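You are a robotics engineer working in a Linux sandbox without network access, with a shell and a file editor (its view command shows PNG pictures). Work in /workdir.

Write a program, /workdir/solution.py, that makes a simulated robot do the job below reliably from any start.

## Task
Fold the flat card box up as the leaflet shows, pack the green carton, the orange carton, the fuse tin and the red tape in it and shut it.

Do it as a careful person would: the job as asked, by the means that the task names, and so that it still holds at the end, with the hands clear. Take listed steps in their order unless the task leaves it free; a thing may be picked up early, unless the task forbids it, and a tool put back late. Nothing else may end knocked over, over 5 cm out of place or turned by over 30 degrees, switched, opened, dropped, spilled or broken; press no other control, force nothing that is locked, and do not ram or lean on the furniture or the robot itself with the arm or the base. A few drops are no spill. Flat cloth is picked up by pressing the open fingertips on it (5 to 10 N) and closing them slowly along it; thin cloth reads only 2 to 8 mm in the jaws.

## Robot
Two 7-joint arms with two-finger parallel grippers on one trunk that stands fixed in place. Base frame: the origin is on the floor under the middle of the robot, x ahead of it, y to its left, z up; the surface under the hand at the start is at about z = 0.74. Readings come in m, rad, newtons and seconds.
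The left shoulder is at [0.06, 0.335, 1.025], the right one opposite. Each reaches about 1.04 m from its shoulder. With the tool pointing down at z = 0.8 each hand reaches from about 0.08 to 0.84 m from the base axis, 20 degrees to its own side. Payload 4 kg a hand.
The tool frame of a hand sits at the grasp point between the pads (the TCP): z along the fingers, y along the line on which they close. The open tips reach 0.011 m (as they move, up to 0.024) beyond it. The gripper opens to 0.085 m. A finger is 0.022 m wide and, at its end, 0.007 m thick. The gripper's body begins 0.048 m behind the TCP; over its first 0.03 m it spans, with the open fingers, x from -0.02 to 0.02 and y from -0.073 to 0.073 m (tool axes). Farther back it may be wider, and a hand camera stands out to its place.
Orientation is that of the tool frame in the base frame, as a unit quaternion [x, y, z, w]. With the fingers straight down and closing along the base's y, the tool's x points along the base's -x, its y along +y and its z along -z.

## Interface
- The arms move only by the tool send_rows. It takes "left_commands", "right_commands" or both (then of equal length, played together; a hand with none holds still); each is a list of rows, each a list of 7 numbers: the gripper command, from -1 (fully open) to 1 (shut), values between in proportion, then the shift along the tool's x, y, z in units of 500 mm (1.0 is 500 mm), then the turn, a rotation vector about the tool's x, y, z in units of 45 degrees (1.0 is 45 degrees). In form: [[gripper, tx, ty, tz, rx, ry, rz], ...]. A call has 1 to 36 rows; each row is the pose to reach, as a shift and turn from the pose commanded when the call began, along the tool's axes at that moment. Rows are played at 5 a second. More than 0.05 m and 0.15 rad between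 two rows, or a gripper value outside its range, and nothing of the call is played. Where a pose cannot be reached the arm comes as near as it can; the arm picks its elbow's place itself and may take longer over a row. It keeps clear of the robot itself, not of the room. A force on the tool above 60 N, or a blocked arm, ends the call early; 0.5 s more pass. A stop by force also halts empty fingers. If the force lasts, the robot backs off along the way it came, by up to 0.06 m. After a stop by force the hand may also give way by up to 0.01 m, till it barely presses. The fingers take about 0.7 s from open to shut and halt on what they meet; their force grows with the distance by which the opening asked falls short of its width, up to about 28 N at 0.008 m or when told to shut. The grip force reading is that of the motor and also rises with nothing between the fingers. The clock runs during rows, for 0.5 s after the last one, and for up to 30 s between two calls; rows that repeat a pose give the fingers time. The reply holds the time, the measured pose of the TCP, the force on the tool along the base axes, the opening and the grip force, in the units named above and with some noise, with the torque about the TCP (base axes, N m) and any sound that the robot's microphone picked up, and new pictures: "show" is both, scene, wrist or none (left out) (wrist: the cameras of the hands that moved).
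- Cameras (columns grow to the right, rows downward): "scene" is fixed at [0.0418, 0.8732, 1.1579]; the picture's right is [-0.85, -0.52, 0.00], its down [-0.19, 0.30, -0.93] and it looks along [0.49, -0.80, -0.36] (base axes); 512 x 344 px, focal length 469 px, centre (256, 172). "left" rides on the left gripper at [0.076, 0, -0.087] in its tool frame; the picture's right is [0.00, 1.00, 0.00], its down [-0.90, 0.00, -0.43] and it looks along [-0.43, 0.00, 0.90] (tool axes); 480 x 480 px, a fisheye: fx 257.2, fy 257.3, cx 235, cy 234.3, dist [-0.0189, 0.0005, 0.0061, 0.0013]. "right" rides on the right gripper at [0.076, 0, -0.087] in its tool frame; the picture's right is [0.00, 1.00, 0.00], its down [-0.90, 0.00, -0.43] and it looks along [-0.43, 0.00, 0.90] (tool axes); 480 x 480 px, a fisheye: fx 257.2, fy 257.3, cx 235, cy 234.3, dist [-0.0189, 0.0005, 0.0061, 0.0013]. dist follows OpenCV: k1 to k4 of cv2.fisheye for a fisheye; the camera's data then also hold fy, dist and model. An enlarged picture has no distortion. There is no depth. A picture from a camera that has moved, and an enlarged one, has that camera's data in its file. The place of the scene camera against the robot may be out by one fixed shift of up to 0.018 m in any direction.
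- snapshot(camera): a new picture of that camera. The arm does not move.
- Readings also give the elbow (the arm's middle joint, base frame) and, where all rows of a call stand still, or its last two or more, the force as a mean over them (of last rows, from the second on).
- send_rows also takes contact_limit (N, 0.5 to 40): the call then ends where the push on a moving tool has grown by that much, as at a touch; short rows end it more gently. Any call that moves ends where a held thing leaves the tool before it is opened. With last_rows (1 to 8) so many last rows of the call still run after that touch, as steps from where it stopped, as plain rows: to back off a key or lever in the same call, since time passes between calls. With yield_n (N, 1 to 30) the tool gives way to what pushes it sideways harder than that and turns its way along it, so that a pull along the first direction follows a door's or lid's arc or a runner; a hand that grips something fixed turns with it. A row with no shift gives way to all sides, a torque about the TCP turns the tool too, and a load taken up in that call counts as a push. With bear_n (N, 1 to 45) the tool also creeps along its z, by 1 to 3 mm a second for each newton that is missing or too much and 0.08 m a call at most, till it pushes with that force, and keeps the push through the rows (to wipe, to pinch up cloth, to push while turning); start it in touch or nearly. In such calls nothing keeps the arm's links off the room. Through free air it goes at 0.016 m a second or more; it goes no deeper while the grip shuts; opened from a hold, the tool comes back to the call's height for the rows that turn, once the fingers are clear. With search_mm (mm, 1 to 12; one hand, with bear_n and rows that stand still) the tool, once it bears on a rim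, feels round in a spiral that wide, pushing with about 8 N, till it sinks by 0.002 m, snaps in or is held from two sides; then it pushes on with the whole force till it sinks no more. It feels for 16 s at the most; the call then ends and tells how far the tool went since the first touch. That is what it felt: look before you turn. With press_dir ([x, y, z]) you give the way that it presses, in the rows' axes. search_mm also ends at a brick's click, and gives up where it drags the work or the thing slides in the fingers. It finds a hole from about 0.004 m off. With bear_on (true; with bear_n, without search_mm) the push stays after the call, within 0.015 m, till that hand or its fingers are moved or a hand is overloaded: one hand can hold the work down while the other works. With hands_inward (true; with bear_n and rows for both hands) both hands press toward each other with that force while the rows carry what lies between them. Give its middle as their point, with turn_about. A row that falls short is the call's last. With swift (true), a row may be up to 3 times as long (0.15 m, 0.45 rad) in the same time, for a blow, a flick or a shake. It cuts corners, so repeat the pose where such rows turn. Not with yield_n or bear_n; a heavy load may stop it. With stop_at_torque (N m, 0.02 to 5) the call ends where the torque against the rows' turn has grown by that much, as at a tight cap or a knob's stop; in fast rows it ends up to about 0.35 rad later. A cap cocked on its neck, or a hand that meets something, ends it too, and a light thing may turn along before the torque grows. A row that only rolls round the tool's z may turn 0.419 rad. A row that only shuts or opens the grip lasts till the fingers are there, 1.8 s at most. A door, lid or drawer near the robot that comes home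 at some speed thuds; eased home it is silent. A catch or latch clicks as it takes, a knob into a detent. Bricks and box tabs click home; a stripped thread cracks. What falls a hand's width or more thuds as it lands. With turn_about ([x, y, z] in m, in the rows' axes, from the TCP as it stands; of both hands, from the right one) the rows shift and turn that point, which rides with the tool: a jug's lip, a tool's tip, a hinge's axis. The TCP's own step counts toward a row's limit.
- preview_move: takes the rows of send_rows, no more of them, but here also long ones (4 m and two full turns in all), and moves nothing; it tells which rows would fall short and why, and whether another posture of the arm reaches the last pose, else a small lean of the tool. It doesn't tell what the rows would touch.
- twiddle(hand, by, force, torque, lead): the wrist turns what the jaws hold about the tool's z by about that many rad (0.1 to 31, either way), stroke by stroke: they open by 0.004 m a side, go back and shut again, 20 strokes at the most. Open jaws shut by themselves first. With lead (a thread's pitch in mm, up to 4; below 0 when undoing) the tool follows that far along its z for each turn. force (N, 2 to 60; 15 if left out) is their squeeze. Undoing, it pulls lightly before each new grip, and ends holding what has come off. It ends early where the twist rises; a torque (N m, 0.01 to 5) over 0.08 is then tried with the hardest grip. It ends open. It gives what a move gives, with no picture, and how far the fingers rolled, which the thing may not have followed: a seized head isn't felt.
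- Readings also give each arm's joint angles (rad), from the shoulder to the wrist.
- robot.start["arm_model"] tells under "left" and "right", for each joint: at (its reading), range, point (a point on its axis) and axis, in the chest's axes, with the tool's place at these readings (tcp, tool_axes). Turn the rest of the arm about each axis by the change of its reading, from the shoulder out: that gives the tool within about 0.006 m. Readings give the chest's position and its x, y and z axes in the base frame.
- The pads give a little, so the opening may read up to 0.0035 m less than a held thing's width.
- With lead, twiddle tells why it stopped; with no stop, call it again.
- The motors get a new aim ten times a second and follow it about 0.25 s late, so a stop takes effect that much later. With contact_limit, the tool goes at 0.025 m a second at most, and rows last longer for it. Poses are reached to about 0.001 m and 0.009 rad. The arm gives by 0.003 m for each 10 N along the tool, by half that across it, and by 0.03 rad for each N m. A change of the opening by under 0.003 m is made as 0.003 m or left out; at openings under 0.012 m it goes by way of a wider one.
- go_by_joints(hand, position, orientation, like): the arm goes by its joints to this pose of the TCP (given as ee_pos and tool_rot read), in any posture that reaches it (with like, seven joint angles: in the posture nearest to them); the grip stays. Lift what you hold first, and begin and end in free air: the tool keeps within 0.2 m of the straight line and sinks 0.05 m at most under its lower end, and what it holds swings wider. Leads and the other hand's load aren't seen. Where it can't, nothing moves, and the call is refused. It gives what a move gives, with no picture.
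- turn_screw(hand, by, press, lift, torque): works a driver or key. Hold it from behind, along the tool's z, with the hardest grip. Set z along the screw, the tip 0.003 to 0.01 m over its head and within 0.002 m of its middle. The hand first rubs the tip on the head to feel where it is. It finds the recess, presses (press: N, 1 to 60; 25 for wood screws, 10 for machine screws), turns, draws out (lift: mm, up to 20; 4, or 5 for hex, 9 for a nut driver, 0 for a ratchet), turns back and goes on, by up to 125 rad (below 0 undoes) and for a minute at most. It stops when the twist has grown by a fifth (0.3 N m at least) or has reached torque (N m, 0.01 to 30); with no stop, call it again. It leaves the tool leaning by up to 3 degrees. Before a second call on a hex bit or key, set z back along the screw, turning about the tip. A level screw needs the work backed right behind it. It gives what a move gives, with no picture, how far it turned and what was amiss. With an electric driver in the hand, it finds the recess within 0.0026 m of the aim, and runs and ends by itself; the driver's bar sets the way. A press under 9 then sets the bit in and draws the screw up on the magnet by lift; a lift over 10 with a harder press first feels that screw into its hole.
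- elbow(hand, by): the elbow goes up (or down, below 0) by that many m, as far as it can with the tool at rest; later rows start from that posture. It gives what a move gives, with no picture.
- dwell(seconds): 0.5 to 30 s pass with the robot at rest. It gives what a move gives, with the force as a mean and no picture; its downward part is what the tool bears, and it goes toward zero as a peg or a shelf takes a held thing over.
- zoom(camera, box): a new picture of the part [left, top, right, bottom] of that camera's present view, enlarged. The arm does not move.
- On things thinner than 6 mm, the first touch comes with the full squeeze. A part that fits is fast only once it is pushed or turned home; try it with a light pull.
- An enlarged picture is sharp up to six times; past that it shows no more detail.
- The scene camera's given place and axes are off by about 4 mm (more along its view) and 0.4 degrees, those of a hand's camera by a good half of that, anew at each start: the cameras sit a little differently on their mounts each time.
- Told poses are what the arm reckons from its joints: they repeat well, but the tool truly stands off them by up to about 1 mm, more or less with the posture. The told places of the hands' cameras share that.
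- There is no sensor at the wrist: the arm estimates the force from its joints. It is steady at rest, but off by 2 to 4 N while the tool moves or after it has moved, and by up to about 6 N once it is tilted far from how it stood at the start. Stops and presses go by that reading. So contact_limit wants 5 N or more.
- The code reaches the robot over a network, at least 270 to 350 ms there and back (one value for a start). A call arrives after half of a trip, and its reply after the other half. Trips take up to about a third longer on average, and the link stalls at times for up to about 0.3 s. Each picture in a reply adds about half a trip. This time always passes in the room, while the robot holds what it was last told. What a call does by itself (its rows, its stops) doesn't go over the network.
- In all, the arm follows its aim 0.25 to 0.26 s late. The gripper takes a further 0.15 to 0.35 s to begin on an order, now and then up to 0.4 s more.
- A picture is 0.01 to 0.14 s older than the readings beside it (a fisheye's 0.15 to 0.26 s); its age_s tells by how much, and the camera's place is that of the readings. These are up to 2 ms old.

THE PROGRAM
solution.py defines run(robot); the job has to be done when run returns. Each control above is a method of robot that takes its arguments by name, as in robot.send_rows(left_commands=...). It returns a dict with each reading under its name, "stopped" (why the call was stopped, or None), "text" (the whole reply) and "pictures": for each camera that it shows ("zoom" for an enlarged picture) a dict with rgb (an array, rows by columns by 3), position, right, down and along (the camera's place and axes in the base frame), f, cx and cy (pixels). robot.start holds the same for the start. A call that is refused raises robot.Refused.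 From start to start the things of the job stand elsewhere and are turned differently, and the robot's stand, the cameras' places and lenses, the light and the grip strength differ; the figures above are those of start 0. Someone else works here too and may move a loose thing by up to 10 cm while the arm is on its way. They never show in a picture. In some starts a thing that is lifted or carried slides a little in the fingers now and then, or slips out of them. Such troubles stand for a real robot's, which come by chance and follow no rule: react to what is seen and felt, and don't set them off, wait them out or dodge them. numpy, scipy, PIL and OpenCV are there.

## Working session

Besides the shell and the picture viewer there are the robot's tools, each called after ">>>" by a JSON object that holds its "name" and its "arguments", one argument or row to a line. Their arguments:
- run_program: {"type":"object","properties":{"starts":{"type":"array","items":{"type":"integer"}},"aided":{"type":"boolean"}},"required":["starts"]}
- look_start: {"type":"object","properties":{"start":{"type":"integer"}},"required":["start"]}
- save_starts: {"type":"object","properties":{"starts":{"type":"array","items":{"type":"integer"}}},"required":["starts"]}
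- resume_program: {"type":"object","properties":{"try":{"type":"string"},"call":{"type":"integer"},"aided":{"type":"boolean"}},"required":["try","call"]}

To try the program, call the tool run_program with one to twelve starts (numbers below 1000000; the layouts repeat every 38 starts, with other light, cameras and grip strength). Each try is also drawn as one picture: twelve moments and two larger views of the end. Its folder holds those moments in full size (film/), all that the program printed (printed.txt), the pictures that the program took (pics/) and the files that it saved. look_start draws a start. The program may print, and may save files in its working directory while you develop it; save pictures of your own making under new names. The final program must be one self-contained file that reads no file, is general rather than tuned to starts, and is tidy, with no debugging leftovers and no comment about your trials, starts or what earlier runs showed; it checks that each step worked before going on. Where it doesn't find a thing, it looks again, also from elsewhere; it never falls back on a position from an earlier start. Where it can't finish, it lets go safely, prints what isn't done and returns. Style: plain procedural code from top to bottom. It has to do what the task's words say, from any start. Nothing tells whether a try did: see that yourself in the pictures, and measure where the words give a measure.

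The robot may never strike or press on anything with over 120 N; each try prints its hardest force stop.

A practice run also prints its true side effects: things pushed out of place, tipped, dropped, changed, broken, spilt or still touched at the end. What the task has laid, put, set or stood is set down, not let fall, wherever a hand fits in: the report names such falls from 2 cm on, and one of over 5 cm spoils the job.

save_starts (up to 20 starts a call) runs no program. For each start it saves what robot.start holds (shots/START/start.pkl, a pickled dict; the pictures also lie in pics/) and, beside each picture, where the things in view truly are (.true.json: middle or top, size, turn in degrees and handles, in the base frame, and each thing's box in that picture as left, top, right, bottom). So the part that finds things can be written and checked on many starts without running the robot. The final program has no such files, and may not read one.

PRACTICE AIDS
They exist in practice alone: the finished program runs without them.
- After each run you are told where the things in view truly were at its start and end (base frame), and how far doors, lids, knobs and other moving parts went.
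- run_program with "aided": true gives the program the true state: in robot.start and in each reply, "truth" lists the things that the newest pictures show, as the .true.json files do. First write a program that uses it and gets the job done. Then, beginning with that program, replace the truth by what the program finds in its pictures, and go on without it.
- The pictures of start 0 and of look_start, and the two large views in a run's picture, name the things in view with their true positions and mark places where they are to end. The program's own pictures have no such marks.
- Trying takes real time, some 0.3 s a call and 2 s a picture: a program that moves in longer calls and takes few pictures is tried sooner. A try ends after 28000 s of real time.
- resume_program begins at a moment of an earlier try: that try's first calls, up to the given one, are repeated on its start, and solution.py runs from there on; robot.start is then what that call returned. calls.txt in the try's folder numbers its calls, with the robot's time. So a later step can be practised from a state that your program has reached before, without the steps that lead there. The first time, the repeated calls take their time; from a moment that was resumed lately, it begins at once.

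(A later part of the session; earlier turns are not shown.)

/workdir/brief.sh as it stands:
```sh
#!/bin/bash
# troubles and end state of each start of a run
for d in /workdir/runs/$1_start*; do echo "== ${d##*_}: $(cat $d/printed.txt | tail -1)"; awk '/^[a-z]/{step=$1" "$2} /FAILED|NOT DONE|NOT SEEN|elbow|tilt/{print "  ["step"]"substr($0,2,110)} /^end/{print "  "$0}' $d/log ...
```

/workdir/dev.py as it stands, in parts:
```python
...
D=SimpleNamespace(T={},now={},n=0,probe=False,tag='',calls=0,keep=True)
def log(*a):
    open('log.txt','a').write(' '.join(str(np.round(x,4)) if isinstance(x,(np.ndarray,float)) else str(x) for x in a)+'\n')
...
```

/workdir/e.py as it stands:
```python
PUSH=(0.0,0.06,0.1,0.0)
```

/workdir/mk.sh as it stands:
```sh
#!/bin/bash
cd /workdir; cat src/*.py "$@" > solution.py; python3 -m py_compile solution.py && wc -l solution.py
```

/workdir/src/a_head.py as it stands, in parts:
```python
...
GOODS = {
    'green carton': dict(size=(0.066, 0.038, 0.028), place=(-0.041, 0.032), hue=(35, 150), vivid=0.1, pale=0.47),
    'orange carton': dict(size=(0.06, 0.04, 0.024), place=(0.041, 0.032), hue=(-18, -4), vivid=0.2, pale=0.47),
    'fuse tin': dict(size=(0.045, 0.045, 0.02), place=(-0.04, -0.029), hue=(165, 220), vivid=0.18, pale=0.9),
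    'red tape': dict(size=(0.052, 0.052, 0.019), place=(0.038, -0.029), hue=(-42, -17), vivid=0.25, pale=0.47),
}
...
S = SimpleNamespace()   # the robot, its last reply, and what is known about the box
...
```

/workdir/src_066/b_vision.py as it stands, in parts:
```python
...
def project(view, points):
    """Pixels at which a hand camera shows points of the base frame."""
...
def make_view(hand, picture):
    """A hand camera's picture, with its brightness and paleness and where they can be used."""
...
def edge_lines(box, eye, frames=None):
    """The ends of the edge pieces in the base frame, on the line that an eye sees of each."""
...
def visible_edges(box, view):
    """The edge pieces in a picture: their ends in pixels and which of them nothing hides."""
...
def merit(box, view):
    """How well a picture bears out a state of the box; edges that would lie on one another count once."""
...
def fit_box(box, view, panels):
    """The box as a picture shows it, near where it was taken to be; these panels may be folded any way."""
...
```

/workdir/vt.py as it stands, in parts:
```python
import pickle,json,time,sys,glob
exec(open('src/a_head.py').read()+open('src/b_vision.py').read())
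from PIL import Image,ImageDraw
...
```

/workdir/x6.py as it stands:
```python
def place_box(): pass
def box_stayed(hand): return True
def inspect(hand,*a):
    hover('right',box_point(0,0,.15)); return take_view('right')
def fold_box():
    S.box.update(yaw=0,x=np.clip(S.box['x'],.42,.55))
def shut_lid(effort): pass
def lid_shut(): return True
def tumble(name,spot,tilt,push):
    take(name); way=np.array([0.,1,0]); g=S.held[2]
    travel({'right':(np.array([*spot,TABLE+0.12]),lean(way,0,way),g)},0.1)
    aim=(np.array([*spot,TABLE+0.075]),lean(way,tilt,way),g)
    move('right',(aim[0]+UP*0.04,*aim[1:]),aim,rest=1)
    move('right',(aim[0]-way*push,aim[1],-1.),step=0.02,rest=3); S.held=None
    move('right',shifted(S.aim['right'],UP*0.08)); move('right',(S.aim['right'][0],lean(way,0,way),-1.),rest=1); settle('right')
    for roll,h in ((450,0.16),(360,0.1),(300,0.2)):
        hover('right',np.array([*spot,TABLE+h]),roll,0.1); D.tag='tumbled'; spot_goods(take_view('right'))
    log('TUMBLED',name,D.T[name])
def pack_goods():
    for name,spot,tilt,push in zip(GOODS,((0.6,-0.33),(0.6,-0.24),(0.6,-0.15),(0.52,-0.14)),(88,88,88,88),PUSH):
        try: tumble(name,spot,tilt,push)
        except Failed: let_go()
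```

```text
truly, parts that move: flat card box right side turns from 90 (shut) to 0 (open) degrees: 0 at the start, 0 to 160.4 on the way, 89.5 at the end; flat card box right front ear turns from 90 (shut) to 0 (open) degrees: -0 at the start, -76.7 to 161.3 on the way, 89.6 at the end; flat card box right back ear turns from 90 (shut) to 0 (open) degrees: 0 at the start, -76.7 to 172 on the way, 89.4 at the end; flat card box front wall turns from 90 (shut) to 0 (open) degrees: -0 at the start, -0 to 90.6 on the way, 89.4 at the end; flat card box wall top turns from 90 (shut) to 0 (open) degrees: -0 at the start, -0 to 118.1 on the way, 92.9 at the end; flat card box back wall turns from 90 (shut) to 0 (open) degrees: -0 at the start, -0.1 to 90.8 on the way, 87.2 at the end; flat card box inner wall turns from 90 (shut) to 0 (open) degrees: 0 at the start, 0 to 110.7 on the way, 86.2 at the end; flat card box right lid wing turns from 90 (shut) to 0 (open) degrees: 0 at the start, 0 to 172 on the way, 98.1 at the end
The box is folded, packed and shut.

start 14: the program ran to its end; ended at 909 s after 368 calls; force stops 0; side effects: none; picture: runs/066_start14/film.png
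truly, at the start (base frame, m): flat card box middle [0.478, 0.076, 0.741], turned -63.0 degrees; green carton middle [0.517, -0.315, 0.765], turned -72.0 degrees; flat card box inside top [0.479, 0.077, 0.743], turned -63.0 degrees; orange carton middle [0.438, -0.341, 0.763], turned -72.0 degrees; fuse tin middle [0.481, -0.204, 0.761], turned -162.0 degrees; red tape middle [0.401, -0.23, 0.76], turned -162.0 degrees; small goods board middle [0.458, -0.269, 0.745], turned -162.0 degrees; flat card box front wall middle [0.384, 0.029, 0.741], turned to -0.0 degrees (shut 90.0, open 0.0); flat card box wall top middle [0.361, 0.018, 0.741], turned to -0.0 degrees (shut 90.0, open 0.0); flat card box inner wall middle [0.339, 0.006, 0.741], turned to 0.0 degrees (shut 90.0, open 0.0); flat card box left front ear middle [0.329, 0.135, 0.741], turned to -0.0 degrees (shut 90.0, open 0.0); flat card box right front ear middle [0.435, -0.078, 0.741], turned to -0.0 degrees (shut 90.0, open 0.0); flat card box left side middle [0.424, 0.183, 0.741], turned to 0.0 degrees (shut 90.0, open 0.0); flat card box right side middle [0.531, -0.031, 0.741], turned to 0.0 degrees (shut 90.0, open 0.0); flat card box back wall middle [0.571, 0.123, 0.741], turned to -0.0 degrees (shut 90.0, open 0.0); flat card box left back ear middle [0.517, 0.229, 0.741], turned to 0.0 degrees (shut 90.0, open 0.0)
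truly, at the end (base frame, m): flat card box middle [0.508, 0.025, 0.741], turned 1.0 degrees; flat card box inside top [0.508, 0.026, 0.743], turned 1.0 degrees; flat card box wall top middle [0.509, -0.054, 0.786], turned to 91.8 degrees (shut 90.0, open 0.0); flat card box lid flap middle [0.509, -0.046, 0.77], turned to 87.1 degrees (shut 90.0, open 0.0); flat card box front wall middle [0.509, -0.057, 0.764], turned to 89.3 degrees (shut 90.0, open 0.0); flat card box inner wall middle [0.509, -0.05, 0.764], turned to 87.3 degrees (shut 90.0, open 0.0); flat card box lid middle [0.507, 0.032, 0.787], turned to 92.3 degrees (shut 90.0, open 0.0); flat card box right lid wing middle [0.597, 0.03, 0.77], turned to 98.0 degrees (shut 90.0, open 0.0); flat card box left lid wing middle [0.418, 0.027, 0.77], turned to 98.2 degrees (shut 90.0, open 0.0); flat card box right side middle [0.604, 0.026, 0.764], turned to 89.4 degrees (shut 90.0, open 0.0); flat card box left side middle [0.411, 0.023, 0.764], turned to 89.4 degrees (shut 90.0, open 0.0); small goods board middle [0.458, -0.269, 0.745], turned -162.0 degrees; flat card box back wall middle [0.506, 0.107, 0.764], turned to 87.2 degrees (shut 90.0, open 0.0); flat card box right back ear middle [0.577, 0.104, 0.764], turned to 89.3 degrees (shut 90.0, open 0.0); flat card box left back ear middle [0.435, 0.102, 0.764], turned to 89.3 degrees (shut 90.0, open 0.0)
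truly, parts that move: flat card box front wall turns from 90 (shut) to 0 (open) degrees: -0 at the start, -0 to 90.6 on the way, 89.3 at the end; flat card box wall top turns from 90 (shut) to 0 (open) degrees: -0 at the start, -0 to 119 on the way, 91.8 at the end; flat card box inner wall turns from 90 (shut) to 0 (open) degrees: 0 at the start, 0 to 108 on the way, 87.3 at the end; flat card box left front ear turns from 90 (shut) to 0 (open) degrees: -0 at the start, -78.5 to 163.5 on the way, 89.6 at the end; flat card box right front ear turns from 90 (shut) to 0 (open) degrees: -0 at the start, -75.2 to 164.2 on the way, 89.6 at the end; flat card box left side turns from 90 (shut) to 0 (open) degrees: 0 at the start, 0 to 160.7 on the way, 89.4 at the end; flat card box right side turns from 90 (shut) to 0 (open) degrees: 0 at the start, 0 to 159.9 on the way, 89.4 at the end; flat card box back wall turns from 90 (shut) to 0 (open) degrees: -0 at the start, -0.1 to 90.7 on the way, 87.2 at the end
The box is folded, packed and shut.
```

```bash
cd /workdir; ./brief.sh 066 14 | grep -v "^  end"; sed -n '/^shut_lid/,$p' runs/066_start0/log.txt
```

```text
== start0: The box is folded, packed and shut.
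  [shut_lid call] NOT DONE call 358
  [shut_lid call] NOT DONE call 375
== start14: The box is folded, packed and shut.
  [pack green] FAILED the thing slipped out of the fingers call 273
  [pack green] NOT DONE call 280
== start15: The box is folded, packed and shut.
== start3: The box is folded, packed and shut.
  [fold_side right] NOT DONE call 70
  [crease_front call] NOT DONE call 148
  [lock_front call] FAILED the inner wall did not go down call 188
  [lock_front call] NOT DONE call 193
== start31: The box is folded, packed and shut.
  [fold_wing left] NOT DONE call 206
== start32: The box is folded, packed and shut.
  [lock_front call] FAILED the inner wall did not go down call 146
  [lock_front call] NOT DONE call 151
== start34: The box is folded, packed and shut.
  [fold_side left] NOT DONE call 38
  [fold_side left] NOT DONE call 59
== start36: The box is folded, packed and shut.
== start37: The box is folded, packed and shut.
== start4: The box is folded, packed and shut.
== start7: The box is folded, packed and shut.
  [fold_side left] NOT DONE call 40
== start9: The box is folded, packed and shut.
shut_lid call 334
  look48 r 0.85 e(0.7,-0.5,0.4)  BW87/87 lid94/93 LF90/87
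  look49 r 0.77 e(0.0,-2.5,0.4)  BW78/87 lid90/93 LF92/87
  NOT DONE call 358
  look50 r 0.85 e(0.8,-0.2,-0.3)  BW87/87 lid95/94 LF90/86
  look51 r 0.78 e(2.2,-1.0,-0.4)  BW78/87 lid90/94 LF92/86
  NOT DONE call 375
  look52 r 0.85 e(0.8,-0.2,0.4)  BW87/87 lid95/94 LF90/86
  look53 r 0.78 e(2.3,-1.6,0.4)  BW87/87 lid94/94 LF90/86
end FW=89 WT=93 IW=86 BW=87 lid=94 LF=86 LS=90 LFE=90 LBE=89 LLW=97 RS=90 RFE=90 RBE=89 RLW=98
```

```bash
cd /workdir; for s in 34 7 3 31; do echo == $s; grep -B2 -A2 "NOT DONE" runs/066_start$s/log.txt | grep -v goods | cut -c1-100 | head -24; done; cat t17.py; cat crop.py
```

```text
== 34
  look9 r 0.96 e(0.4,0.6,0.1) (0.470,0.062,-34) 
  look10 l 0.99 e(0.0,1.2,-0.0)  LS6/0 LFE0/0 LBE0/0
  NOT DONE call 38
  look11 r 0.80 e(0.3,0.4,-0.0) (0.470,0.059,-35) 
  look12 l 0.99 e(0.1,0.9,0.0)  LS6/0 LFE0/0 LBE0/0
  NOT DONE call 59
  look13 r 0.80 e(0.2,0.7,-0.0) (0.471,0.056,-36) 
  look14 l 0.92 e(-0.3,0.6,0.1)  LS95/92 LFE-43/-42 LBE-43/-42
== 7
  look9 r 0.99 e(-0.4,-0.4,-0.1) (0.497,0.106,-22) 
  look10 l 0.97 e(1.2,0.1,-0.1)  LS9/4 LFE0/0 LBE0/0
  NOT DONE call 40
  look11 r 0.85 e(-0.3,0.0,-0.2) (0.497,0.104,-23) 
  look12 l 0.88 e(0.3,-0.2,-0.1)  LS95/92 LFE-40/-42 LBE-42/-42
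== 3
  look13 r 0.91 e(0.2,-1.1,-0.3) (0.520,0.116,0) 
  look14 l 0.86 e(1.1,-0.9,-0.3)  RS15/15 RFE0/0 RBE0/0
  NOT DONE call 70
  look15 r 0.90 e(0.1,-0.9,-0.4) (0.518,0.115,1) 
  look16 l 0.85 e(0.8,-1.2,-0.5)  RS93/90 RFE-39/-40 RBE-42/-40
--
  look21 l 0.82 e(1.2,-2.0,-0.3) (0.514,0.115,1) 
  look22 r 0.84 e(0.3,-0.9,-0.4)  FW1/0 WT13/14 IW1/1
  NOT DONE call 148
  look23 l 0.84 e(1.2,-1.8,-0.4) (0.513,0.116,1) 
  look24 r 0.76 e(0.7,0.4,-0.3)  FW4/1 WT55/59 IW3/4
--
  FAILED the inner wall did not go down call 188
  look26 r 0.80 e(0.3,-0.8,-0.3)  FW53/48 WT50/55 IW36/32
  NOT DONE call 193
  look27 l 0.83 e(0.9,-1.3,-0.3) (0.511,0.117,0) 
     > heard: click, click
== 31
  look28 r 0.92 e(-0.2,0.3,0.1) (0.518,0.046,1) 
  look29 l 0.92 e(-0.2,0.1,0.1)  LLW21/14
  NOT DONE call 206
  look30 r 0.91 e(-1.5,0.3,0.0) (0.516,0.043,1) 
  look31 l 0.92 e(-0.2,-0.4,-0.1)  LLW98/100
from vt import *
from multiprocessing import Pool
PAN={'fold_side':lambda l:None}
def one(a):
    r,n,l,line=a; t=l['truth']; p=dict(l['prior'])
    if p['front wall']>80 and l['tag']!='lock_front': p.update(LOCKED)
    if l['tag']=='shut_lid': p.update(SHUT)
    m=re.findall(r' ([A-Z]{2,3})-?\d+/',line); full={''.join(w[0] for w in k.split()).upper():k for k in FLAT if ' ' in k}
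    panels=[full[k] for k in m] if l['tag']=='fold_ears' else [full[k] for k in m[:1]]
    S.mount_error=l['mount']; v=make_view(l['hand'],l['pic'])
    b,s=fit_box(p,v,panels)
    ang=max([abs(b[k]-t[k]) for k in panels]+[0]) if l['tag']!='shut_lid' else b['back wall']+b['lid']-t['back wall']-t['lid']
    return r,n,l['tag']+l['hand'][0]+('*' if panels else ''),s,(b['x']-t['x'])*1e3,(b['y']-t['y'])*1e3,b['yaw']-t['yaw'],ang
J=[]
for d in sorted(sum((glob.glob(f'runs/{a}*') for a in sys.argv[2:]),[])):
    used={int(x):y for x,y in re.findall(r'look(\d+)(.*)',open(d+'/log.txt').read())}
    for n,l in enumerate(looks(d[5:]),1):
        if n in used and re.search(sys.argv[1],l['tag']): J.append((d[5:],n,l,used[n]))
O=Pool(2).map(one,J); np.set_printoptions(suppress=True,linewidth=200)
for g in sorted({o[2] for o in O}):
    A=np.array([o[3:] for o in O if o[2]==g]); print(g.ljust(15),len(A),'sup %.2f'%A[:,0].min(),'mean',A.mean(0)[1:].round(1),'sd',A.std(0)[1:].round(1),'max',abs(A).max(0)[1:].round(1))
for o in O:
    if np.hypot(*o[4:6])>3.5 or abs(o[7])>12: print(*o[:3],np.round(o[3:],1))
import sys
from PIL import Image,ImageDraw
# crop.py out cols l,t,r,b scale files
out,cols,box,k=sys.argv[1],int(sys.argv[2]),[int(v) for v in sys.argv[3].split(',')],float(sys.argv[4]); fs=sys.argv[5:]
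w,h=int((box[2]-box[0])*k),int((box[3]-box[1])*k)
M=Image.new('RGB',(w*cols,h*((len(fs)+cols-1)//cols)))
for n,f in enumerate(fs):
    i=Image.open(f).convert('RGB').crop(box).resize((w,h),Image.BICUBIC); ImageDraw.Draw(i).text((2,2),f.split('/')[-1],fill=(255,255,0)); M.paste(i,((n%cols)*w,(n//cols)*h))
M.save(out)
```

```bash
cd /workdir; cat > t21.py <<'E'
import pickle,sys,numpy as np,cv2
exec(''.join(open('src/'+f).read() for f in ('a_head.py','b_vision.py')))
ims=[]
for f in sys.argv[1:]:
    d=pickle.load(open(f,'rb')); S.mount_error=d['mount']; v=make_view(d['hand'],d['pic'])
    box,sure=fit_box(d['prior'],v,['back wall']); t={**d['prior'],**{k:d['truth'][k] for k in ('x','y','yaw','back wall','lid','lid flap')}}
    print(f,box['back wall'],box['lid'],merit(box,v),merit(t,v),d['prior']['lid'],d['prior']['back wall'])
    row=[]
    for b in (None,box,t):
        im=cv2.resize(np.ascontiguousarray(d['pic']['rgb'][:,:,::-1]),None,fx=2,fy=2,interpolation=cv2.INTER_CUBIC)
        if b:
            px,seen=visible_edges(b,v)
            for p in px[seen]: cv2.line(im,tuple(int(x) for x in p[0]*2+.5),tuple(int(x) for x in p[1]*2+.5),(0,255,0),1)
        px=project(v,edge_lines(t,v.position)).reshape(-1,2)*2; a=np.maximum(px.min(0)-15,0).astype(int); c=(px.max(0)+15).astype(int)
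        row.append(im[a[1]:c[1],a[0]:c[0]])
    ims.append(np.hstack(row))
cv2.imwrite('m.png',ims[0])
E
python3 t21.py runs/066_start0/look049.pkl runs/066_start0/look051.pkl runs/066_start0/look053.pkl
```

```text
runs/066_start0/look049.pkl 78 89.64579693995007 39.07425460423141 38.97075226661033 94.15878561390961 87
runs/066_start0/look051.pkl 78 90.11756725268789 32.9777071697451 32.86471751398801 94.7744028110315 87
runs/066_start0/look053.pkl 87 93.50597497816801 34.5516713480581 31.63530771833492 94.79412662085939 87
```

View /workdir/m.png

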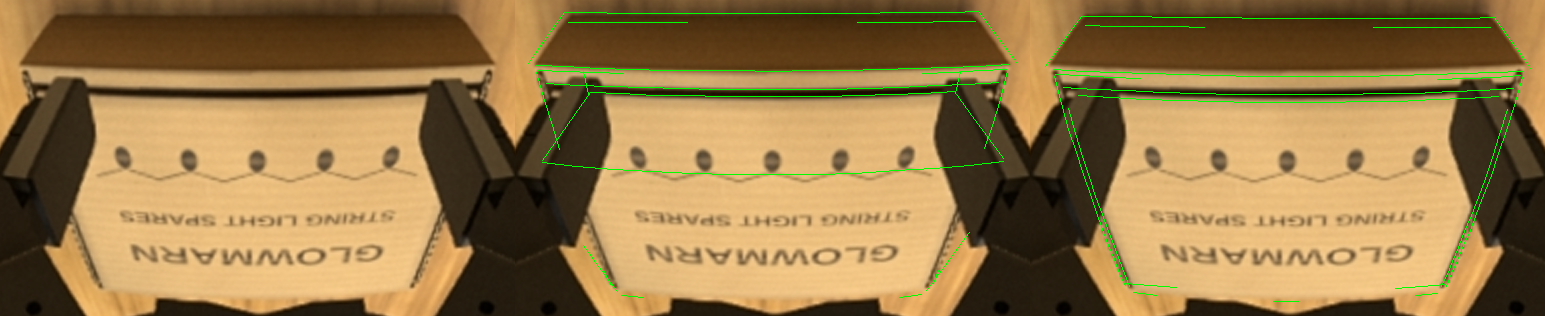

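```bash
cd /workdir; cat > x8.py <<'E'
_pg=pack_goods
E
sed 's/^def pack_goods():/def tumble_all():/' x6.py >> x8.py; cat >> x8.py <<'E'
def pack_goods():
    tumble_all(); _pg(); log('END',[(k,D.T[k]['centre'],D.T[k]['tilt']) for k in GOODS],S.box['x'],S.box['y'])
E
echo "PUSH=(0.0,0.0,0.1,0.0)" > e.py; ./mk.sh dev.py e.py x8.py
```

```text
1471 solution.py
```

>>> {"name": "run_program", "arguments": {
  "starts": [17,12],
  "aided": true
}}

```text
start 17: the program ran to its end; ended at 487 s after 198 calls; force stops 0; side effects: none; picture: runs/067_start17/film.png
truly, at the start (base frame, m): flat card box middle [0.372, 0.089, 0.741], turned 11.0 degrees; green carton middle [0.42, -0.358, 0.765], turned -93.0 degrees; flat card box inside top [0.371, 0.091, 0.743], turned 11.0 degrees; orange carton middle [0.336, -0.355, 0.763], turned -93.0 degrees; fuse tin middle [0.425, -0.242, 0.761], turned 177.0 degrees; red tape middle [0.341, -0.238, 0.76], turned 177.0 degrees; flat card box front wall middle [0.391, -0.013, 0.741], turned to -0.0 degrees (shut 90.0, open 0.0); flat card box wall top middle [0.396, -0.039, 0.741], turned to -0.0 degrees (shut 90.0, open 0.0); flat card box inner wall middle [0.401, -0.064, 0.741], turned to 0.0 degrees (shut 90.0, open 0.0); flat card box left front ear middle [0.275, -0.038, 0.741], turned to -0.0 degrees (shut 90.0, open 0.0); flat card box left side middle [0.255, 0.067, 0.741], turned to 0.0 degrees (shut 90.0, open 0.0); flat card box right front ear middle [0.509, 0.007, 0.741], turned to -0.0 degrees (shut 90.0, open 0.0); flat card box right side middle [0.489, 0.111, 0.741], turned to 0.0 degrees (shut 90.0, open 0.0); small goods board middle [0.381, -0.295, 0.745], turned 177.0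 degrees; flat card box back wall middle [0.352, 0.191, 0.741], turned to -0.0 degrees (shut 90.0, open 0.0); flat card box left back ear middle [0.235, 0.168, 0.741], turned to 0.0 degrees (shut 90.0, open 0.0)
truly, at the end (base frame, m): flat card box middle [0.372, 0.089, 0.741], turned 11.0 degrees; green carton middle [0.379, 0.12, 0.757], turned 180.0 degrees; flat card box inside top [0.372, 0.091, 0.743], turned 11.0 degrees; orange carton middle [0.472, 0.12, 0.763], turned -1.0 degrees; fuse tin middle [0.38, 0.059, 0.753], turned -5.0 degrees; red tape middle [0.458, 0.06, 0.752], turned 169.0 degrees; flat card box right side middle [0.489, 0.112, 0.741], turned to 0.0 degrees (shut 90.0, open 0.0); flat card box back wall middle [0.352, 0.192, 0.742], turned to 0.0 degrees (shut 90.0, open 0.0); flat card box right back ear middle [0.469, 0.213, 0.742], turned to 0.0 degrees (shut 90.0, open 0.0); flat card box front wall middle [0.391, -0.013, 0.742], turned to 0.0 degrees (shut 90.0, open 0.0); flat card box right front ear middle [0.509, 0.007, 0.742], turned to 0.0 degrees (shut 90.0, open 0.0); flat card box wall top middle [0.396, -0.039, 0.742], turned to -0.0 degrees (shut 90.0, open 0.0); flat card box left side middle [0.255, 0.067, 0.741], turned to 0.0 degrees (shut 90.0, open 0.0); flat card box lid middle [0.334, 0.289, 0.742], turned to -0.0 degrees (shut 90.0, open 0.0); flat card box inner wall middle [0.401, -0.064, 0.742], turned to -0.0 degrees (shut 90.0, open 0.0); flat card box left back ear middle [0.236, 0.169, 0.742], turned to 0.0 degrees (shut 90.0, open 0.0)
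truly, parts that move: flat card box front wall turns from 90 (shut) to 0 (open) degrees: -0 at the start, -0 to -0 on the way, 0 at the end; flat card box wall top turns from 90 (shut) to 0 (open) degrees: -0 at the start, -0 to -0 on the way, -0 at the end; flat card box inner wall turns from 90 (shut) to 0 (open) degrees: 0 at the start, 0 to 0 on the way, -0 at the end; flat card box left front ear turns from 90 (shut) to 0 (open) degrees: -0 at the start, -0 to -0 on the way, 0 at the end; flat card box left side turns from 90 (shut) to 0 (open) degrees: 0 at the start, 0 to 0 on the way, 0 at the end; flat card box right front ear turns from 90 (shut) to 0 (open) degrees: -0 at the start, -0 to -0 on the way, 0 at the end; flat card box right side turns from 90 (shut) to 0 (open) degrees: 0 at the start, 0 to 0 on the way, 0 at the end; flat card box back wall turns from 90 (shut) to 0 (open) degrees: -0 at the start, -0 to -0 on the way, 0 at the end
The box is folded, packed and shut.

start 12: the program ran to its end; ended at 1255 s after 460 calls; force stops 0; side effects: spare fuses was dropped, not set down; spare clips was dropped, not set down; spare tape was dropped, not set down; orange carton was let fall 6 cm into its place; fuse tin was let fall 6 cm into its place; red tape was let fall 7 cm into its place; picture: runs/067_start12/film.png
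truly, at the start (base frame, m): flat card box middle [0.401, 0.157, 0.741], turned -83.0 degrees; green carton middle [0.338, -0.29, 0.765], turned -155.0 degrees; flat card box inside top [0.402, 0.157, 0.743], turned -83.0 degrees; orange carton middle [0.302, -0.214, 0.763], turned -155.0 degrees; fuse tin middle [0.443, -0.241, 0.761], turned 115.0 degrees; red tape middle [0.408, -0.165, 0.76], turned 115.0 degrees; small goods board middle [0.376, -0.226, 0.745], turned 115.0 degrees; flat card box right side middle [0.416, 0.039, 0.741], turned to 0.0 degrees (shut 90.0, open 0.0); flat card box right back ear middle [0.518, 0.052, 0.741], turned to 0.0 degrees (shut 90.0, open 0.0); flat card box back wall middle [0.504, 0.17, 0.741], turned to -0.0 degrees (shut 90.0, open 0.0); flat card box right front ear middle [0.31, 0.025, 0.741], turned to -0.0 degrees (shut 90.0, open 0.0); flat card box front wall middle [0.297, 0.144, 0.741], turned to -0.0 degrees (shut 90.0, open 0.0); flat card box right lid wing middle [0.619, 0.075, 0.741], turned to 0.0 degrees (shut 90.0, open 0.0); flat card box lid middle [0.602, 0.183, 0.741], turned to 0.0 degrees (shut 90.0, open 0.0); flat card box wall top middle [0.271, 0.141, 0.741], turned to -0.0 degrees (shut 90.0, open 0.0); flat card box left side middle [0.386, 0.275, 0.741], turned to 0.0 degrees (shut 90.0, open 0.0)
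truly, at the end (base frame, m): flat card box middle [0.401, 0.157, 0.741], turned -83.0 degrees; green carton middle [0.38, 0.188, 0.757], turned 180.0 degrees; flat card box inside top [0.402, 0.157, 0.743], turned -83.0 degrees; orange carton middle [0.656, -0.259, 0.76], turned 0.0 degrees; fuse tin middle [0.615, -0.187, 0.75], turned 132.0 degrees; red tape middle [0.516, -0.1, 0.749], turned 139.0 degrees; flat card box right back ear middle [0.518, 0.052, 0.742], turned to 0.0 degrees (shut 90.0, open 0.0); flat card box right lid wing middle [0.619, 0.075, 0.741], turned to 0.0 degrees (shut 90.0, open 0.0); flat card box back wall middle [0.504, 0.17, 0.742], turned to 0.0 degrees (shut 90.0, open 0.0); flat card box lid middle [0.602, 0.183, 0.741], turned to -0.0 degrees (shut 90.0, open 0.0); flat card box right side middle [0.416, 0.039, 0.741], turned to -0.0 degrees (shut 90.0, open 0.0); flat card box lid flap middle [0.696, 0.195, 0.741], turned to 0.0 degrees (shut 90.0, open 0.0); blue t-shirt middle [0.602, 0.635, 0.786], its own corners (two of the hem, then the upper outer ends) [[0.56, 0.537, 0.742], [0.578, 0.568, 0.741], [0.642, 0.538, 0.77], [0.628, 0.539, 0.744]], the middle of its top edge [0.624, 0.693, 0.819], 12% lying open; flat card box left lid wing middle [0.591, 0.291, 0.741], turned to 0.0 degrees (shut 90.0, open 0.0); flat card box left back ear middle [0.488, 0.288, 0.742], turned to 0.0 degrees (shut 90.0, open 0.0); flat card box right front ear middle [0.31, 0.025, 0.742], turned to 0.0 degrees (shut 90.0, open 0.0)
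truly, parts that move: flat card box right side turns from 90 (shut) to 0 (open) degrees: 0 at the start, 0 to 0 on the way, -0 at the end; flat card box right back ear turns from 90 (shut) to 0 (open) degrees: 0 at the start, 0 to 0 on the way, 0 at the end; flat card box back wall turns from 90 (shut) to 0 (open) degrees: -0 at the start, -0 to -0 on the way, 0 at the end; flat card box right front ear turns from 90 (shut) to 0 (open) degrees: -0 at the start, -0 to -0 on the way, 0 at the end; flat card box front wall turns from 90 (shut) to 0 (open) degrees: -0 at the start, -0 to -0 on the way, 0 at the end; flat card box right lid wing turns from 90 (shut) to 0 (open) degrees: 0 at the start, 0 to 0 on the way, 0 at the end; flat card box lid turns from 90 (shut) to 0 (open) degrees: 0 at the start, 0 to 0 on the way, -0 at the end; flat card box wall top turns from 90 (shut) to 0 (open) degrees: -0 at the start, -0 to -0 on the way, -0 at the end
Not done: packing the goods, shutting the lid (pack failed: the orange carton does not stay in sight).
```

```bash
cd /workdir; for s in 17 12; do echo == $s; grep TUMBLED runs/067_start$s/log.txt | grep -o "TUMBLED [a-z]* [a-z]*\|'tilt': [0-9.]*" | tr '\n' ' '; echo; sed -n '/^pack/,$p' runs/067_start$s/log.txt | cut -c1-230; done
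```

```text
== 17
TUMBLED green carton 'tilt': 0 TUMBLED orange carton 'tilt': 90 TUMBLED fuse tin 'tilt': 0 TUMBLED red tape 'tilt': 85 
pack green carton call 90
  goods25 F0.92(-1,-0,0) R0.86(-5,59,-55) G0.84(-3,1,0;-1) O-tilt90 R-tilt85
  goods26 G0.87(-0,0,0;0) F0.54(-0,-5,3) O0.51(2,-4,0;-6) O-tilt90 R-tilt85
   touch 0.3 F 0.0 w60.0 f0
   took  w37.6 f10 roll 91
   touch 0.5 F 0.9 w37.6 f11
  goods27 G0.82(-222,518,5;90) R0.44(-10,65,-47) O-tilt90 R-tilt85
pack orange carton call 107
  goods28 F0.92(-2,-0,0) R0.84(-5,60,-55) G0.70(-222,519,0;-89) O-tilt90 R-tilt85
  goods29 G0.94(-224,520,0;89) R0.94(-5,61,-55) O-tilt90 R-tilt85
  goods30 F0.91(-1,-2,0) O-tilt90 R-tilt85
  goods31 F0.95(-1,0,0) R0.87(-3,59,-55) O-tilt90 R-tilt85
  goods32 G0.82(-223,520,0;87) R0.46(-7,65,-49) O-tilt90 R-tilt85
  goods33 F0.80(-2,2,0) O0.58(-3,8,0;6) R0.56(-4,61,-55) O-tilt90 R-tilt85
  goods34 F0.67(-1,0,0) O0.42(-11,6,4;-0) O-tilt90 R-tilt85
   touch -3.6 F 1.8 w62.4 f0
   took  w23.6 f10 roll 1
   touch -0.3 F 1.2 w23.6 f10
  goods35 G0.83(-222,519,5;89) O0.52(-182,375,5;-8) R0.44(-6,61,-55) O-tilt90 R-tilt85
  goods36 F0.94(-3,-1,0) R0.84(-5,60,-55) G0.73(-221,517,2;-89) O0.68(-184,365,0;5) O-tilt90 R-tilt85
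  NOT DONE call 137
  goods37 G1.02(-225,519,0;88) R0.99(-5,61,-55) O-tilt90 R-tilt85
  goods38 F0.94(-2,-0,0) R0.85(-5,60,-55) G0.75(-221,516,4;-90) O0.68(-185,367,0;2) O-tilt90 R-tilt85
  goods39 G1.02(-225,519,0;88) R0.72(-6,61,-55) O-tilt90 R-tilt85
  goods40 F0.94(-2,-1,0) R0.86(-5,60,-55) G0.72(-222,519,0;-90) O0.68(-184,366,0;3) O-tilt90 R-tilt85
  goods41 G1.03(-224,519,0;88) R0.93(-5,62,-55) O-tilt90 R-tilt85
  goods42 F0.94(-2,0,0) R0.84(-5,59,-55) G0.73(-222,518,0;-89) O0.65(-184,366,0;4) O-tilt90 R-tilt85
  goods43 G1.01(-225,520,0;88) R0.80(-5,62,-55) O-tilt90 R-tilt85
  FAILED the orange carton does not stay in sight call 158
  goods44 G0.84(-223,519,2;90) O0.55(-184,373,11;-6) R0.47(-7,62,-52) O-tilt90 R-tilt85
  goods45 F0.94(-2,-1,0) R0.86(-4,60,-55) O0.72(-185,376,12;-3) G0.71(-222,519,0;-88) O-tilt90 R-tilt85
pack fuse tin call 165
  goods46 F0.88(-0,-1,0) R0.85(-3,57,-55) O-tilt90 R-tilt85
   touch 0.1 F 1.5 w66.8 f0
   took  w44.8 f18 roll 360
   touch 0.2 F -1.0 w44.8 f18
  goods47 F0.96(-224,310,0) G0.83(-222,519,3;89) O0.53(-185,372,12;-7) R0.43(-10,67,-43) O-tilt90 R-tilt85
pack red tape call 180
  goods48 R0.96(-4,60,-55) O0.57(-178,366,2;24) G0.38(-220,517,4;89) O-tilt90 R-tilt85
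  goods49 R0.98(-4,60,-55) O0.49(-178,365,12;20) O-tilt90 R-tilt85
   touch 2.7 F 6.9 w64.8 f1
   took  w51.2 f19 roll 360
   touch -0.5 F 1.6 w51.2 f19
  goods50 F0.96(-1,0,-3) R0.90(-1,0,-3) G0.82(0,1,-1;1) O0.52(-0,-5,9;-2) O-tilt90 R-tilt180
END [('green carton', [0.379, 0.12, 0.757], 0), ('orange carton', [0.472, 0.12, 0.763], 90), ('fuse tin', [0.38, 0.059, 0.753], 0), ('red tape', [0.458, 0.06, 0.752], 180)] 0.42 0.0887
shut_lid call 198
end 
== 12
TUMBLED green carton 'tilt': 0 TUMBLED orange carton 'tilt': 90 TUMBLED fuse tin 'tilt': 180 TUMBLED red tape 'tilt': 180 
pack green carton call 89
  goods25 R0.89(-1,-1,0) G0.76(-5,2,0;-1) F0.62(-4,-1,0) O-tilt90 F-tilt180 R-tilt180
  goods26 G0.93(0,1,0;0) O0.51(2,-7,12;-2) O-tilt90 F-tilt180 R-tilt180
   touch 1.7 F 1.1 w60.0 f0
   took  w37.6 f9 roll 91
   touch 1.8 F -0.5 w37.6 f9
  goods27 G0.84(-3,-0,-2;0) O-tilt90 F-tilt180 R-tilt180
pack orange carton call 106
  goods28 G0.91(-0,2,-3;-0) R0.88(-1,-1,0) F0.69(-3,-1,0) O-tilt90 F-tilt180 R-tilt180
  goods29 G0.77(-2,2,-3;-0) R0.48(-2,0,0) O-tilt90 F-tilt180 R-tilt180
  goods30 O-tilt90 F-tilt180 R-tilt180
  goods31 R0.85(1,-2,0) F0.77(-1,-1,0) O-tilt90 F-tilt180 R-tilt180
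  goods32 G0.85(-1,-1,-1;-1) O-tilt90 F-tilt180 R-tilt180
  goods33 G0.87(1,0,1;-0) O0.62(-3,14,3;9) F0.51(-1,3,0) R0.49(1,2,0) O-tilt90 F-tilt180 R-tilt180
  goods34 F0.41(1,-1,1) O-tilt90 F-tilt180 R-tilt180
  goods35 G0.90(1,0,-2;1) R0.89(-1,-1,0) F0.62(-3,-0,0) O-tilt90 F-tilt180 R-tilt180
  goods36 G0.78(-2,2,-3;0) R0.50(-3,-0,0) O-tilt90 F-tilt180 R-tilt180
  goods37 O-tilt90 F-tilt180 R-tilt180
  goods38 R0.85(1,-1,0) F0.76(-1,-1,0) O-tilt90 F-tilt180 R-tilt180
  goods39 G0.85(-1,-1,-0;0) O-tilt90 F-tilt180 R-tilt180
  goods40 G0.84(2,-0,2;-0) O0.60(-4,11,1;9) R0.49(-1,2,1) F0.48(-2,3,0) O-tilt90 F-tilt180 R-tilt180
  goods41 F0.41(0,-1,0) R0.38(3,0,0) O-tilt90 F-tilt180 R-tilt180
  goods42 G0.91(0,1,-2;-0) R0.89(-1,-1,0) F0.70(-3,-1,0) O-tilt90 F-tilt180 R-tilt180
  goods43 G0.77(-2,1,-3;-1) R0.49(-2,2,5) O-tilt90 F-tilt180 R-tilt180
  goods44 O-tilt90 F-tilt180 R-tilt180
  goods45 R0.84(1,-1,0) F0.76(-2,-1,0) O-tilt90 F-tilt180 R-tilt180
  goods46 G0.84(-1,-1,-2;-1) R0.43(-3,-1,0) O-tilt90 F-tilt180 R-tilt180
  goods47 G0.88(2,-0,1;-0) O0.64(-2,8,0;10) R0.51(-0,2,0) F0.51(-2,3,0) O-tilt90 F-tilt180 R-tilt180
  goods48 F0.47(1,-0,0) R0.38(1,-0,0) O-tilt90 F-tilt180 R-tilt180
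  goods49 G0.90(-0,3,-3;-1) R0.89(-0,-1,0) F0.69(-3,-0,0) O-tilt90 F-tilt180 R-tilt180
  goods50 G0.78(-2,2,-3;-0) R0.47(-3,0,0) O-tilt90 F-tilt180 R-tilt180
  goods51 O-tilt90 F-tilt180 R-tilt180
  goods52 R0.84(1,-1,0) F0.76(-1,-1,0) O-tilt90 F-tilt180 R-tilt180
  goods53 G0.86(-1,-1,-1;-0) R0.43(-3,-0,0) O-tilt90 F-tilt180 R-tilt180
  goods54 G0.86(0,0,0;-0) O0.61(-4,11,0;5) F0.51(-2,2,0) R0.49(-1,2,2) O-tilt90 F-tilt180 R-tilt180
  goods55 F0.40(0,-1,0) O-tilt90 F-tilt180 R-tilt180
  FAILED the orange carton does not stay in sight call 169
  goods56 G0.85(-3,1,-3;1) O-tilt90 F-tilt180 R-tilt180
  goods57 G0.90(1,0,-1;-1) R0.89(-1,-1,0) F0.68(-3,-1,0) O-tilt90 F-tilt180 R-tilt180
  goods58 G0.76(-2,2,-3;1) R0.48(-2,4,8) O-tilt90 F-tilt180 R-tilt180
  goods59 O-tilt90 F-tilt180 R-tilt180
  goods60 R0.83(1,-1,0) F0.77(-1,-1,0) O-tilt90 F-tilt180 R-tilt180
  goods61 G0.84(-0,-1,-1;-0) R0.42(-2,-1,0) O-tilt90 F-tilt180 R-tilt180
  goods62 G0.85(-2,1,-2;-1) O0.63(-4,15,4;9) R0.50(1,2,0) F0.50(-2,3,0) O-tilt90 F-tilt180 R-tilt180
  NOT DONE call 186
  goods63 F0.40(0,-1,0) O-tilt90 F-tilt180 R-tilt180
  goods64 G0.91(-0,2,-3;-0) R0.89(-2,-1,0) F0.66(-3,-0,0) O-tilt90 F-tilt180 R-tilt180
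  goods65 G0.78(-2,2,-3;-0) R0.47(-2,2,4) O-tilt90 F-tilt180 R-tilt180
  goods66 O-tilt90 F-tilt180 R-tilt180
  goods67 R0.85(1,-1,0) F0.77(-2,-1,0) O-tilt90 F-tilt180 R-tilt180
  goods68 G0.85(-1,0,-3;-1) O-tilt90 F-tilt180 R-tilt180
  goods69 G0.84(-3,2,-3;-0) O0.61(-2,14,1;1) F0.50(-2,3,0) R0.48(0,3,0) O-tilt90 F-tilt180 R-tilt180
  goods70 F0.38(1,-1,0) O-tilt90 F-tilt180 R-tilt180
  goods71 G0.91(-1,2,-3;0) R0.89(-1,-1,0) F0.68(-3,-0,0) O-tilt90 F-tilt180 R-tilt180
  goods72 G0.75(-2,2,-3;-1) R0.44(-3,1,3) O-tilt90 F-tilt180 R-tilt180
  goods73 O-tilt90 F-tilt180 R-tilt180
  goods74 R0.85(1,-2,0) F0.77(-1,-1,0) O-tilt90 F-tilt180 R-tilt180
  goods75 G0.83(-1,-1,-1;0) O-tilt90 F-tilt180 R-tilt180
  goods76 G0.85(2,0,2;-1) O0.61(-4,10,0;10) R0.48(-1,2,1) F0.48(-1,3,0) O-tilt90 F-tilt180 R-tilt180
  goods77 F0.46(1,-1,1) R0.45(2,0,0) O-tilt90 F-tilt180 R-tilt180
  goods78 G0.91(-0,2,-3;-1) R0.89(-1,-1,0) F0.68(-3,-1,0) O-tilt90 F-tilt180 R-tilt180
  goods79 G0.78(-2,2,-3;1) R0.49(-2,1,3) O-tilt90 F-tilt180 R-tilt180
  goods80 O-tilt90 F-tilt180 R-tilt180
  goods81 R0.84(0,-1,0) F0.76(-1,-1,0) O-tilt90 F-tilt180 R-tilt180
  goods82 G0.83(-1,-1,-2;-1) R0.37(-3,-1,0) O-tilt90 F-tilt180 R-tilt180
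  goods83 G0.88(-0,1,-1;-0) O0.62(-4,13,2;10) R0.51(-1,3,1) F0.49(-2,3,0) O-tilt90 F-tilt180 R-tilt180
  goods84 R0.44(2,0,0) F0.43(1,-0,0) O-tilt90 F-tilt180 R-tilt180
  FAILED the orange carton does not stay in sight call 237
  goods85 G0.84(-3,0,-2;1) O-tilt90 F-tilt180 R-tilt180
  goods86 G0.91(0,1,-2;-1) R0.90(-1,-1,0) F0.69(-3,-1,0) O-tilt90 F-tilt180 R-tilt180
  goods87 G0.79(-2,2,-3;-1) R0.49(-3,2,5) O-tilt90 F-tilt180 R-tilt180
  goods88 O-tilt90 F-tilt180 R-tilt180
  goods89 R0.85(1,-1,0) F0.76(-1,-1,0) O-tilt90 F-tilt180 R-tilt180
  goods90 G0.82(-1,-0,-3;-1) R0.45(-2,0,0) O-tilt90 F-tilt180 R-tilt180
  goods91 G0.86(0,-0,-0;-0) O0.62(-4,10,1;9) F0.51(-2,2,0) R0.50(-1,1,0) O-tilt90 F-tilt180 R-tilt180
  NOT DONE call 254
  goods92 F0.43(1,-0,0) R0.40(2,-0,0) O-tilt90 F-tilt180 R-tilt180
  goods93 G0.90(2,-2,1;-1) R0.90(-1,-1,0) F0.66(-3,-1,0) O-tilt90 F-tilt180 R-tilt180
  goods94 G0.77(-2,1,-3;-0) R0.49(-2,1,3) O-tilt90 F-tilt180 R-tilt180
  goods95 O-tilt90 F-tilt180 R-tilt180
  goods96 R0.85(1,-1,0) F0.77(-1,-2,0) O-tilt90 F-tilt180 R-tilt180
  goods97 G0.85(-1,0,-3;-0) O-tilt90 F-tilt180 R-tilt180
  goods98 G0.85(-3,2,-3;-0) O0.62(-3,7,12;1) F0.50(-2,2,0) R0.48(-1,2,0) O-tilt90 F-tilt180 R-tilt180
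  goods99 F0.41(0,-0,0) O-tilt90 F-tilt180 R-tilt180
  goods100 G0.90(1,1,-1;-2) R0.90(-1,-1,0) F0.65(-4,-0,0) O-tilt90 F-tilt180 R-tilt180
  goods101 G0.76(-2,2,-3;-0) R0.45(-3,0,0) O-tilt90 F-tilt180 R-tilt180
  goods102 O-tilt90 F-tilt180 R-tilt180
  goods103 R0.84(1,-1,0) F0.76(-1,-1,0) O-tilt90 F-tilt180 R-tilt180
  goods104 G0.82(-2,-1,-3;1) R0.43(-3,-0,0) O-tilt90 F-tilt180 R-tilt180
  goods105 G0.85(2,-1,2;0) O0.61(-3,13,0;2) F0.50(-2,3,0) R0.49(0,2,0) O-tilt90 F-tilt180 R-tilt180
  goods106 F0.38(-1,-0,0) O-tilt90 F-tilt180 R-tilt180
  goods107 G0.91(-0,2,-3;-1) R0.90(-1,-1,0) F0.68(-3,-1,0) O-tilt90 F-tilt180 R-tilt180
  goods108 G0.74(-3,1,-3;1) R0.45(-3,1,5) O-tilt90 F-tilt180 R-tilt180
  goods109 O-tilt90 F-tilt180 R-tilt180
  goods110 R0.83(2,-2,1) F0.76(-1,-1,0) O-tilt90 F-tilt180 R-tilt180
  goods111 G0.82(-1,-0,-3;0) R0.43(-4,0,0) O-tilt90 F-tilt180 R-tilt180
  goods112 G0.85(2,0,2;-1) O0.63(-4,9,0;9) F0.54(-2,3,0) R0.48(-1,2,0) O-tilt90 F-tilt180 R-tilt180
  goods113 F0.44(2,-1,0) O-tilt90 F-tilt180 R-tilt180
  FAILED the orange carton does not stay in sight call 305
  goods114 G0.84(-3,0,-2;0) O-tilt90 F-tilt180 R-tilt180
  goods115 G0.91(0,-0,-2;-1) R0.89(-1,-1,0) F0.68(-3,-0,0) O-tilt90 F-tilt180 R-tilt180
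  goods116 G0.77(-2,2,-3;-1) R0.48(-3,1,0) O-tilt90 F-tilt180 R-tilt180
  goods117 O-tilt90 F-tilt180 R-tilt180
  goods118 R0.84(1,-1,0) F0.76(-2,-1,0) O-tilt90 F-tilt180 R-tilt180
  goods119 G0.79(-0,-0,-3;-1) R0.38(-3,-1,0) O-tilt90 F-tilt180 R-tilt180
  goods120 G0.88(1,-1,0;-0) O0.63(-2,12,0;1) F0.50(-2,2,0) R0.44(-1,2,0) O-tilt90 F-tilt180 R-tilt180
  NOT DONE call 322
  goods121 F0.42(1,-1,0) O-tilt90 F-tilt180 R-tilt180
  goods122 R0.90(-1,-1,0) G0.89(1,-0,-2;-0) F0.68(-3,-1,0) O-tilt90 F-tilt180 R-tilt180
  goods123 G0.76(-2,2,-3;-1) R0.46(-3,1,3) O-tilt90 F-tilt180 R-tilt180
  goods124 O-tilt90 F-tilt180 R-tilt180
  goods125 R0.84(1,-1,0) F0.77(-2,-1,0) O-tilt90 F-tilt180 R-tilt180
  goods126 G0.84(-1,-1,-2;-1) R0.45(-3,-0,0) O-tilt90 F-tilt180 R-tilt180
  goods127 G0.86(0,-0,-0;0) O0.65(-4,9,0;8) F0.52(-2,2,0) R0.48(-1,2,0) O-tilt90 F-tilt180 R-tilt180
  goods128 F0.45(1,-0,0) O-tilt90 F-tilt180 R-tilt180
  goods129 G0.91(-0,2,-3;-1) R0.89(-1,-1,0) F0.67(-3,-0,0) O-tilt90 F-tilt180 R-tilt180
  goods130 G0.77(-2,2,-3;-0) R0.47(-3,-0,0) O-tilt90 F-tilt180 R-tilt180
  goods131 O-tilt90 F-tilt180 R-tilt180
  goods132 R0.83(1,-1,0) F0.78(-1,-1,0) O-tilt90 F-tilt180 R-tilt180
  goods133 G0.84(-1,-0,-2;-1) R0.41(-3,1,0) O-tilt90 F-tilt180 R-tilt180
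  goods134 G0.88(0,0,0;-1) O0.62(-4,15,4;9) R0.52(1,2,0) F0.51(-2,2,0) O-tilt90 F-tilt180 R-tilt180
  goods135 O-tilt90 F-tilt180 R-tilt180
  goods136 G0.91(1,0,-2;0) R0.89(-1,-1,0) F0.68(-3,-1,0) O-tilt90 F-tilt180 R-tilt180
  goods137 G0.78(-2,1,-3;-1) R0.47(-3,0,0) O-tilt90 F-tilt180 R-tilt180
  goods138 O-tilt90 F-tilt180 R-tilt180
  goods139 R0.83(1,-1,0) F0.75(-2,-2,0) O-tilt90 F-tilt180 R-tilt180
  goods140 G0.80(-1,-2,-0;0) R0.44(-3,-0,0) O-tilt90 F-tilt180 R-tilt180
  goods141 G0.85(-3,2,-3;-1) O0.60(-5,12,1;10) F0.50(-2,3,0) R0.43(-2,2,0) O-tilt90 F-tilt180 R-tilt180
  goods142 F0.40(1,-0,0) R0.39(3,-1,0) O-tilt90 F-tilt180 R-tilt180
  FAILED the orange carton does not stay in sight call 373
  goods143 G0.85(-3,1,-3;1) O-tilt90 F-tilt180 R-tilt180
  goods144 G0.90(0,2,-2;-1) R0.89(-1,-1,0) F0.68(-3,-0,0) O-tilt90 F-tilt180 R-tilt180
  goods145 G0.74(-2,1,-3;1) R0.47(-2,2,5) O-tilt90 F-tilt180 R-tilt180
  goods146 O-tilt90 F-tilt180 R-tilt180
  goods147 R0.84(0,-1,0) F0.76(-1,-1,0) O-tilt90 F-tilt180 R-tilt180
  goods148 G0.84(-1,-0,-3;-0) R0.45(-5,4,7) O-tilt90 F-tilt180 R-tilt180
  goods149 G0.86(2,-1,2;0) O0.60(-4,13,3;8) R0.51(-0,2,0) F0.48(-2,3,0) O-tilt90 F-tilt180 R-tilt180
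  NOT DONE call 390
  goods150 F0.39(0,-0,0) O-tilt90 F-tilt180 R-tilt180
  goods151 G0.90(0,1,-2;-1) R0.89(-1,-1,0) F0.68(-3,-1,0) O-tilt90 F-tilt180 R-tilt180
  goods152 G0.76(-2,2,-3;-0) R0.48(-3,1,2) O-tilt90 F-tilt180 R-tilt180
  goods153 O-tilt90 F-tilt180 R-tilt180
  goods154 R0.85(1,-1,0) F0.77(-1,-1,0) O-tilt90 F-tilt180 R-tilt180
  goods155 G0.82(-0,-0,-3;-1) R0.39(-3,0,0) O-tilt90 F-tilt180 R-tilt180
  goods156 G0.86(3,-0,3;-0) O0.60(-4,17,5;9) R0.49(-1,3,1) F0.49(-2,3,0) O-tilt90 F-tilt180 R-tilt180
  goods157 F0.39(1,-1,0) O-tilt90 F-tilt180 R-tilt180
  goods158 G0.91(0,1,-3;-1) R0.90(-1,-1,0) F0.63(-3,-1,0) O-tilt90 F-tilt180 R-tilt180
  goods159 G0.75(-1,1,-2;-0) R0.49(-3,-1,0) O-tilt90 F-tilt180 R-tilt180
  goods160 O-tilt90 F-tilt180 R-tilt180
  goods161 R0.85(1,-1,0) F0.77(-1,-2,0) O-tilt90 F-tilt180 R-tilt180
  goods162 G0.83(-1,-1,-2;1) R0.46(-2,-0,0) O-tilt90 F-tilt180 R-tilt180
  goods163 G0.85(1,0,1;-0) O0.62(-4,10,0;9) R0.54(-0,2,0) F0.50(-2,3,0) O-tilt90 F-tilt180 R-tilt180
  goods164 F0.48(1,-1,0) O-tilt90 F-tilt180 R-tilt180
  goods165 G0.91(1,-1,-0;-1) R0.89(-1,-1,0) F0.69(-3,-0,0) O-tilt90 F-tilt180 R-tilt180
  goods166 G0.77(-2,2,-3;-0) R0.46(-2,4,10) O-tilt90 F-tilt180 R-tilt180
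  goods167 O-tilt90 F-tilt180 R-tilt180
  goods168 R0.85(1,-2,0) F0.78(-1,-1,0) O-tilt90 F-tilt180 R-tilt180
  goods169 G0.85(-1,-0,-3;-1) O-tilt90 F-tilt180 R-tilt180
  goods170 G0.88(-3,2,-3;-0) O0.60(-3,9,0;9) F0.49(-2,3,0) R0.49(-1,1,0) O-tilt90 F-tilt180 R-tilt180
  goods171 F0.39(1,-1,0) R0.38(3,-0,0) O-tilt90 F-tilt180 R-tilt180
  FAILED the orange carton does not stay in sight call 441
  goods172 G0.85(-3,0,-2;-0) O-tilt90 F-tilt180 R-tilt180
  goods173 G0.92(0,1,-2;-0) R0.89(-1,-1,0) F0.63(-4,-1,0) O-tilt90 F-tilt180 R-tilt180
  goods174 G0.75(-2,2,-3;-1) R0.48(-3,-0,0) O-tilt90 F-tilt180 R-tilt180
  goods175 O-tilt90 F-tilt180 R-tilt180
  goods176 R0.86(1,-1,0) F0.76(-1,-1,0) O-tilt90 F-tilt180 R-tilt180
  goods177 G0.85(-2,-0,-3;-0) O-tilt90 F-tilt180 R-tilt180
  goods178 G0.85(2,-0,1;0) O0.63(-4,11,0;6) R0.51(-0,2,1) F0.48(-1,3,0) O-tilt90 F-tilt180 R-tilt180
  NOT DONE call 458
  FAILED pack failed: the orange carton does not stay in sight call 458
end 
```

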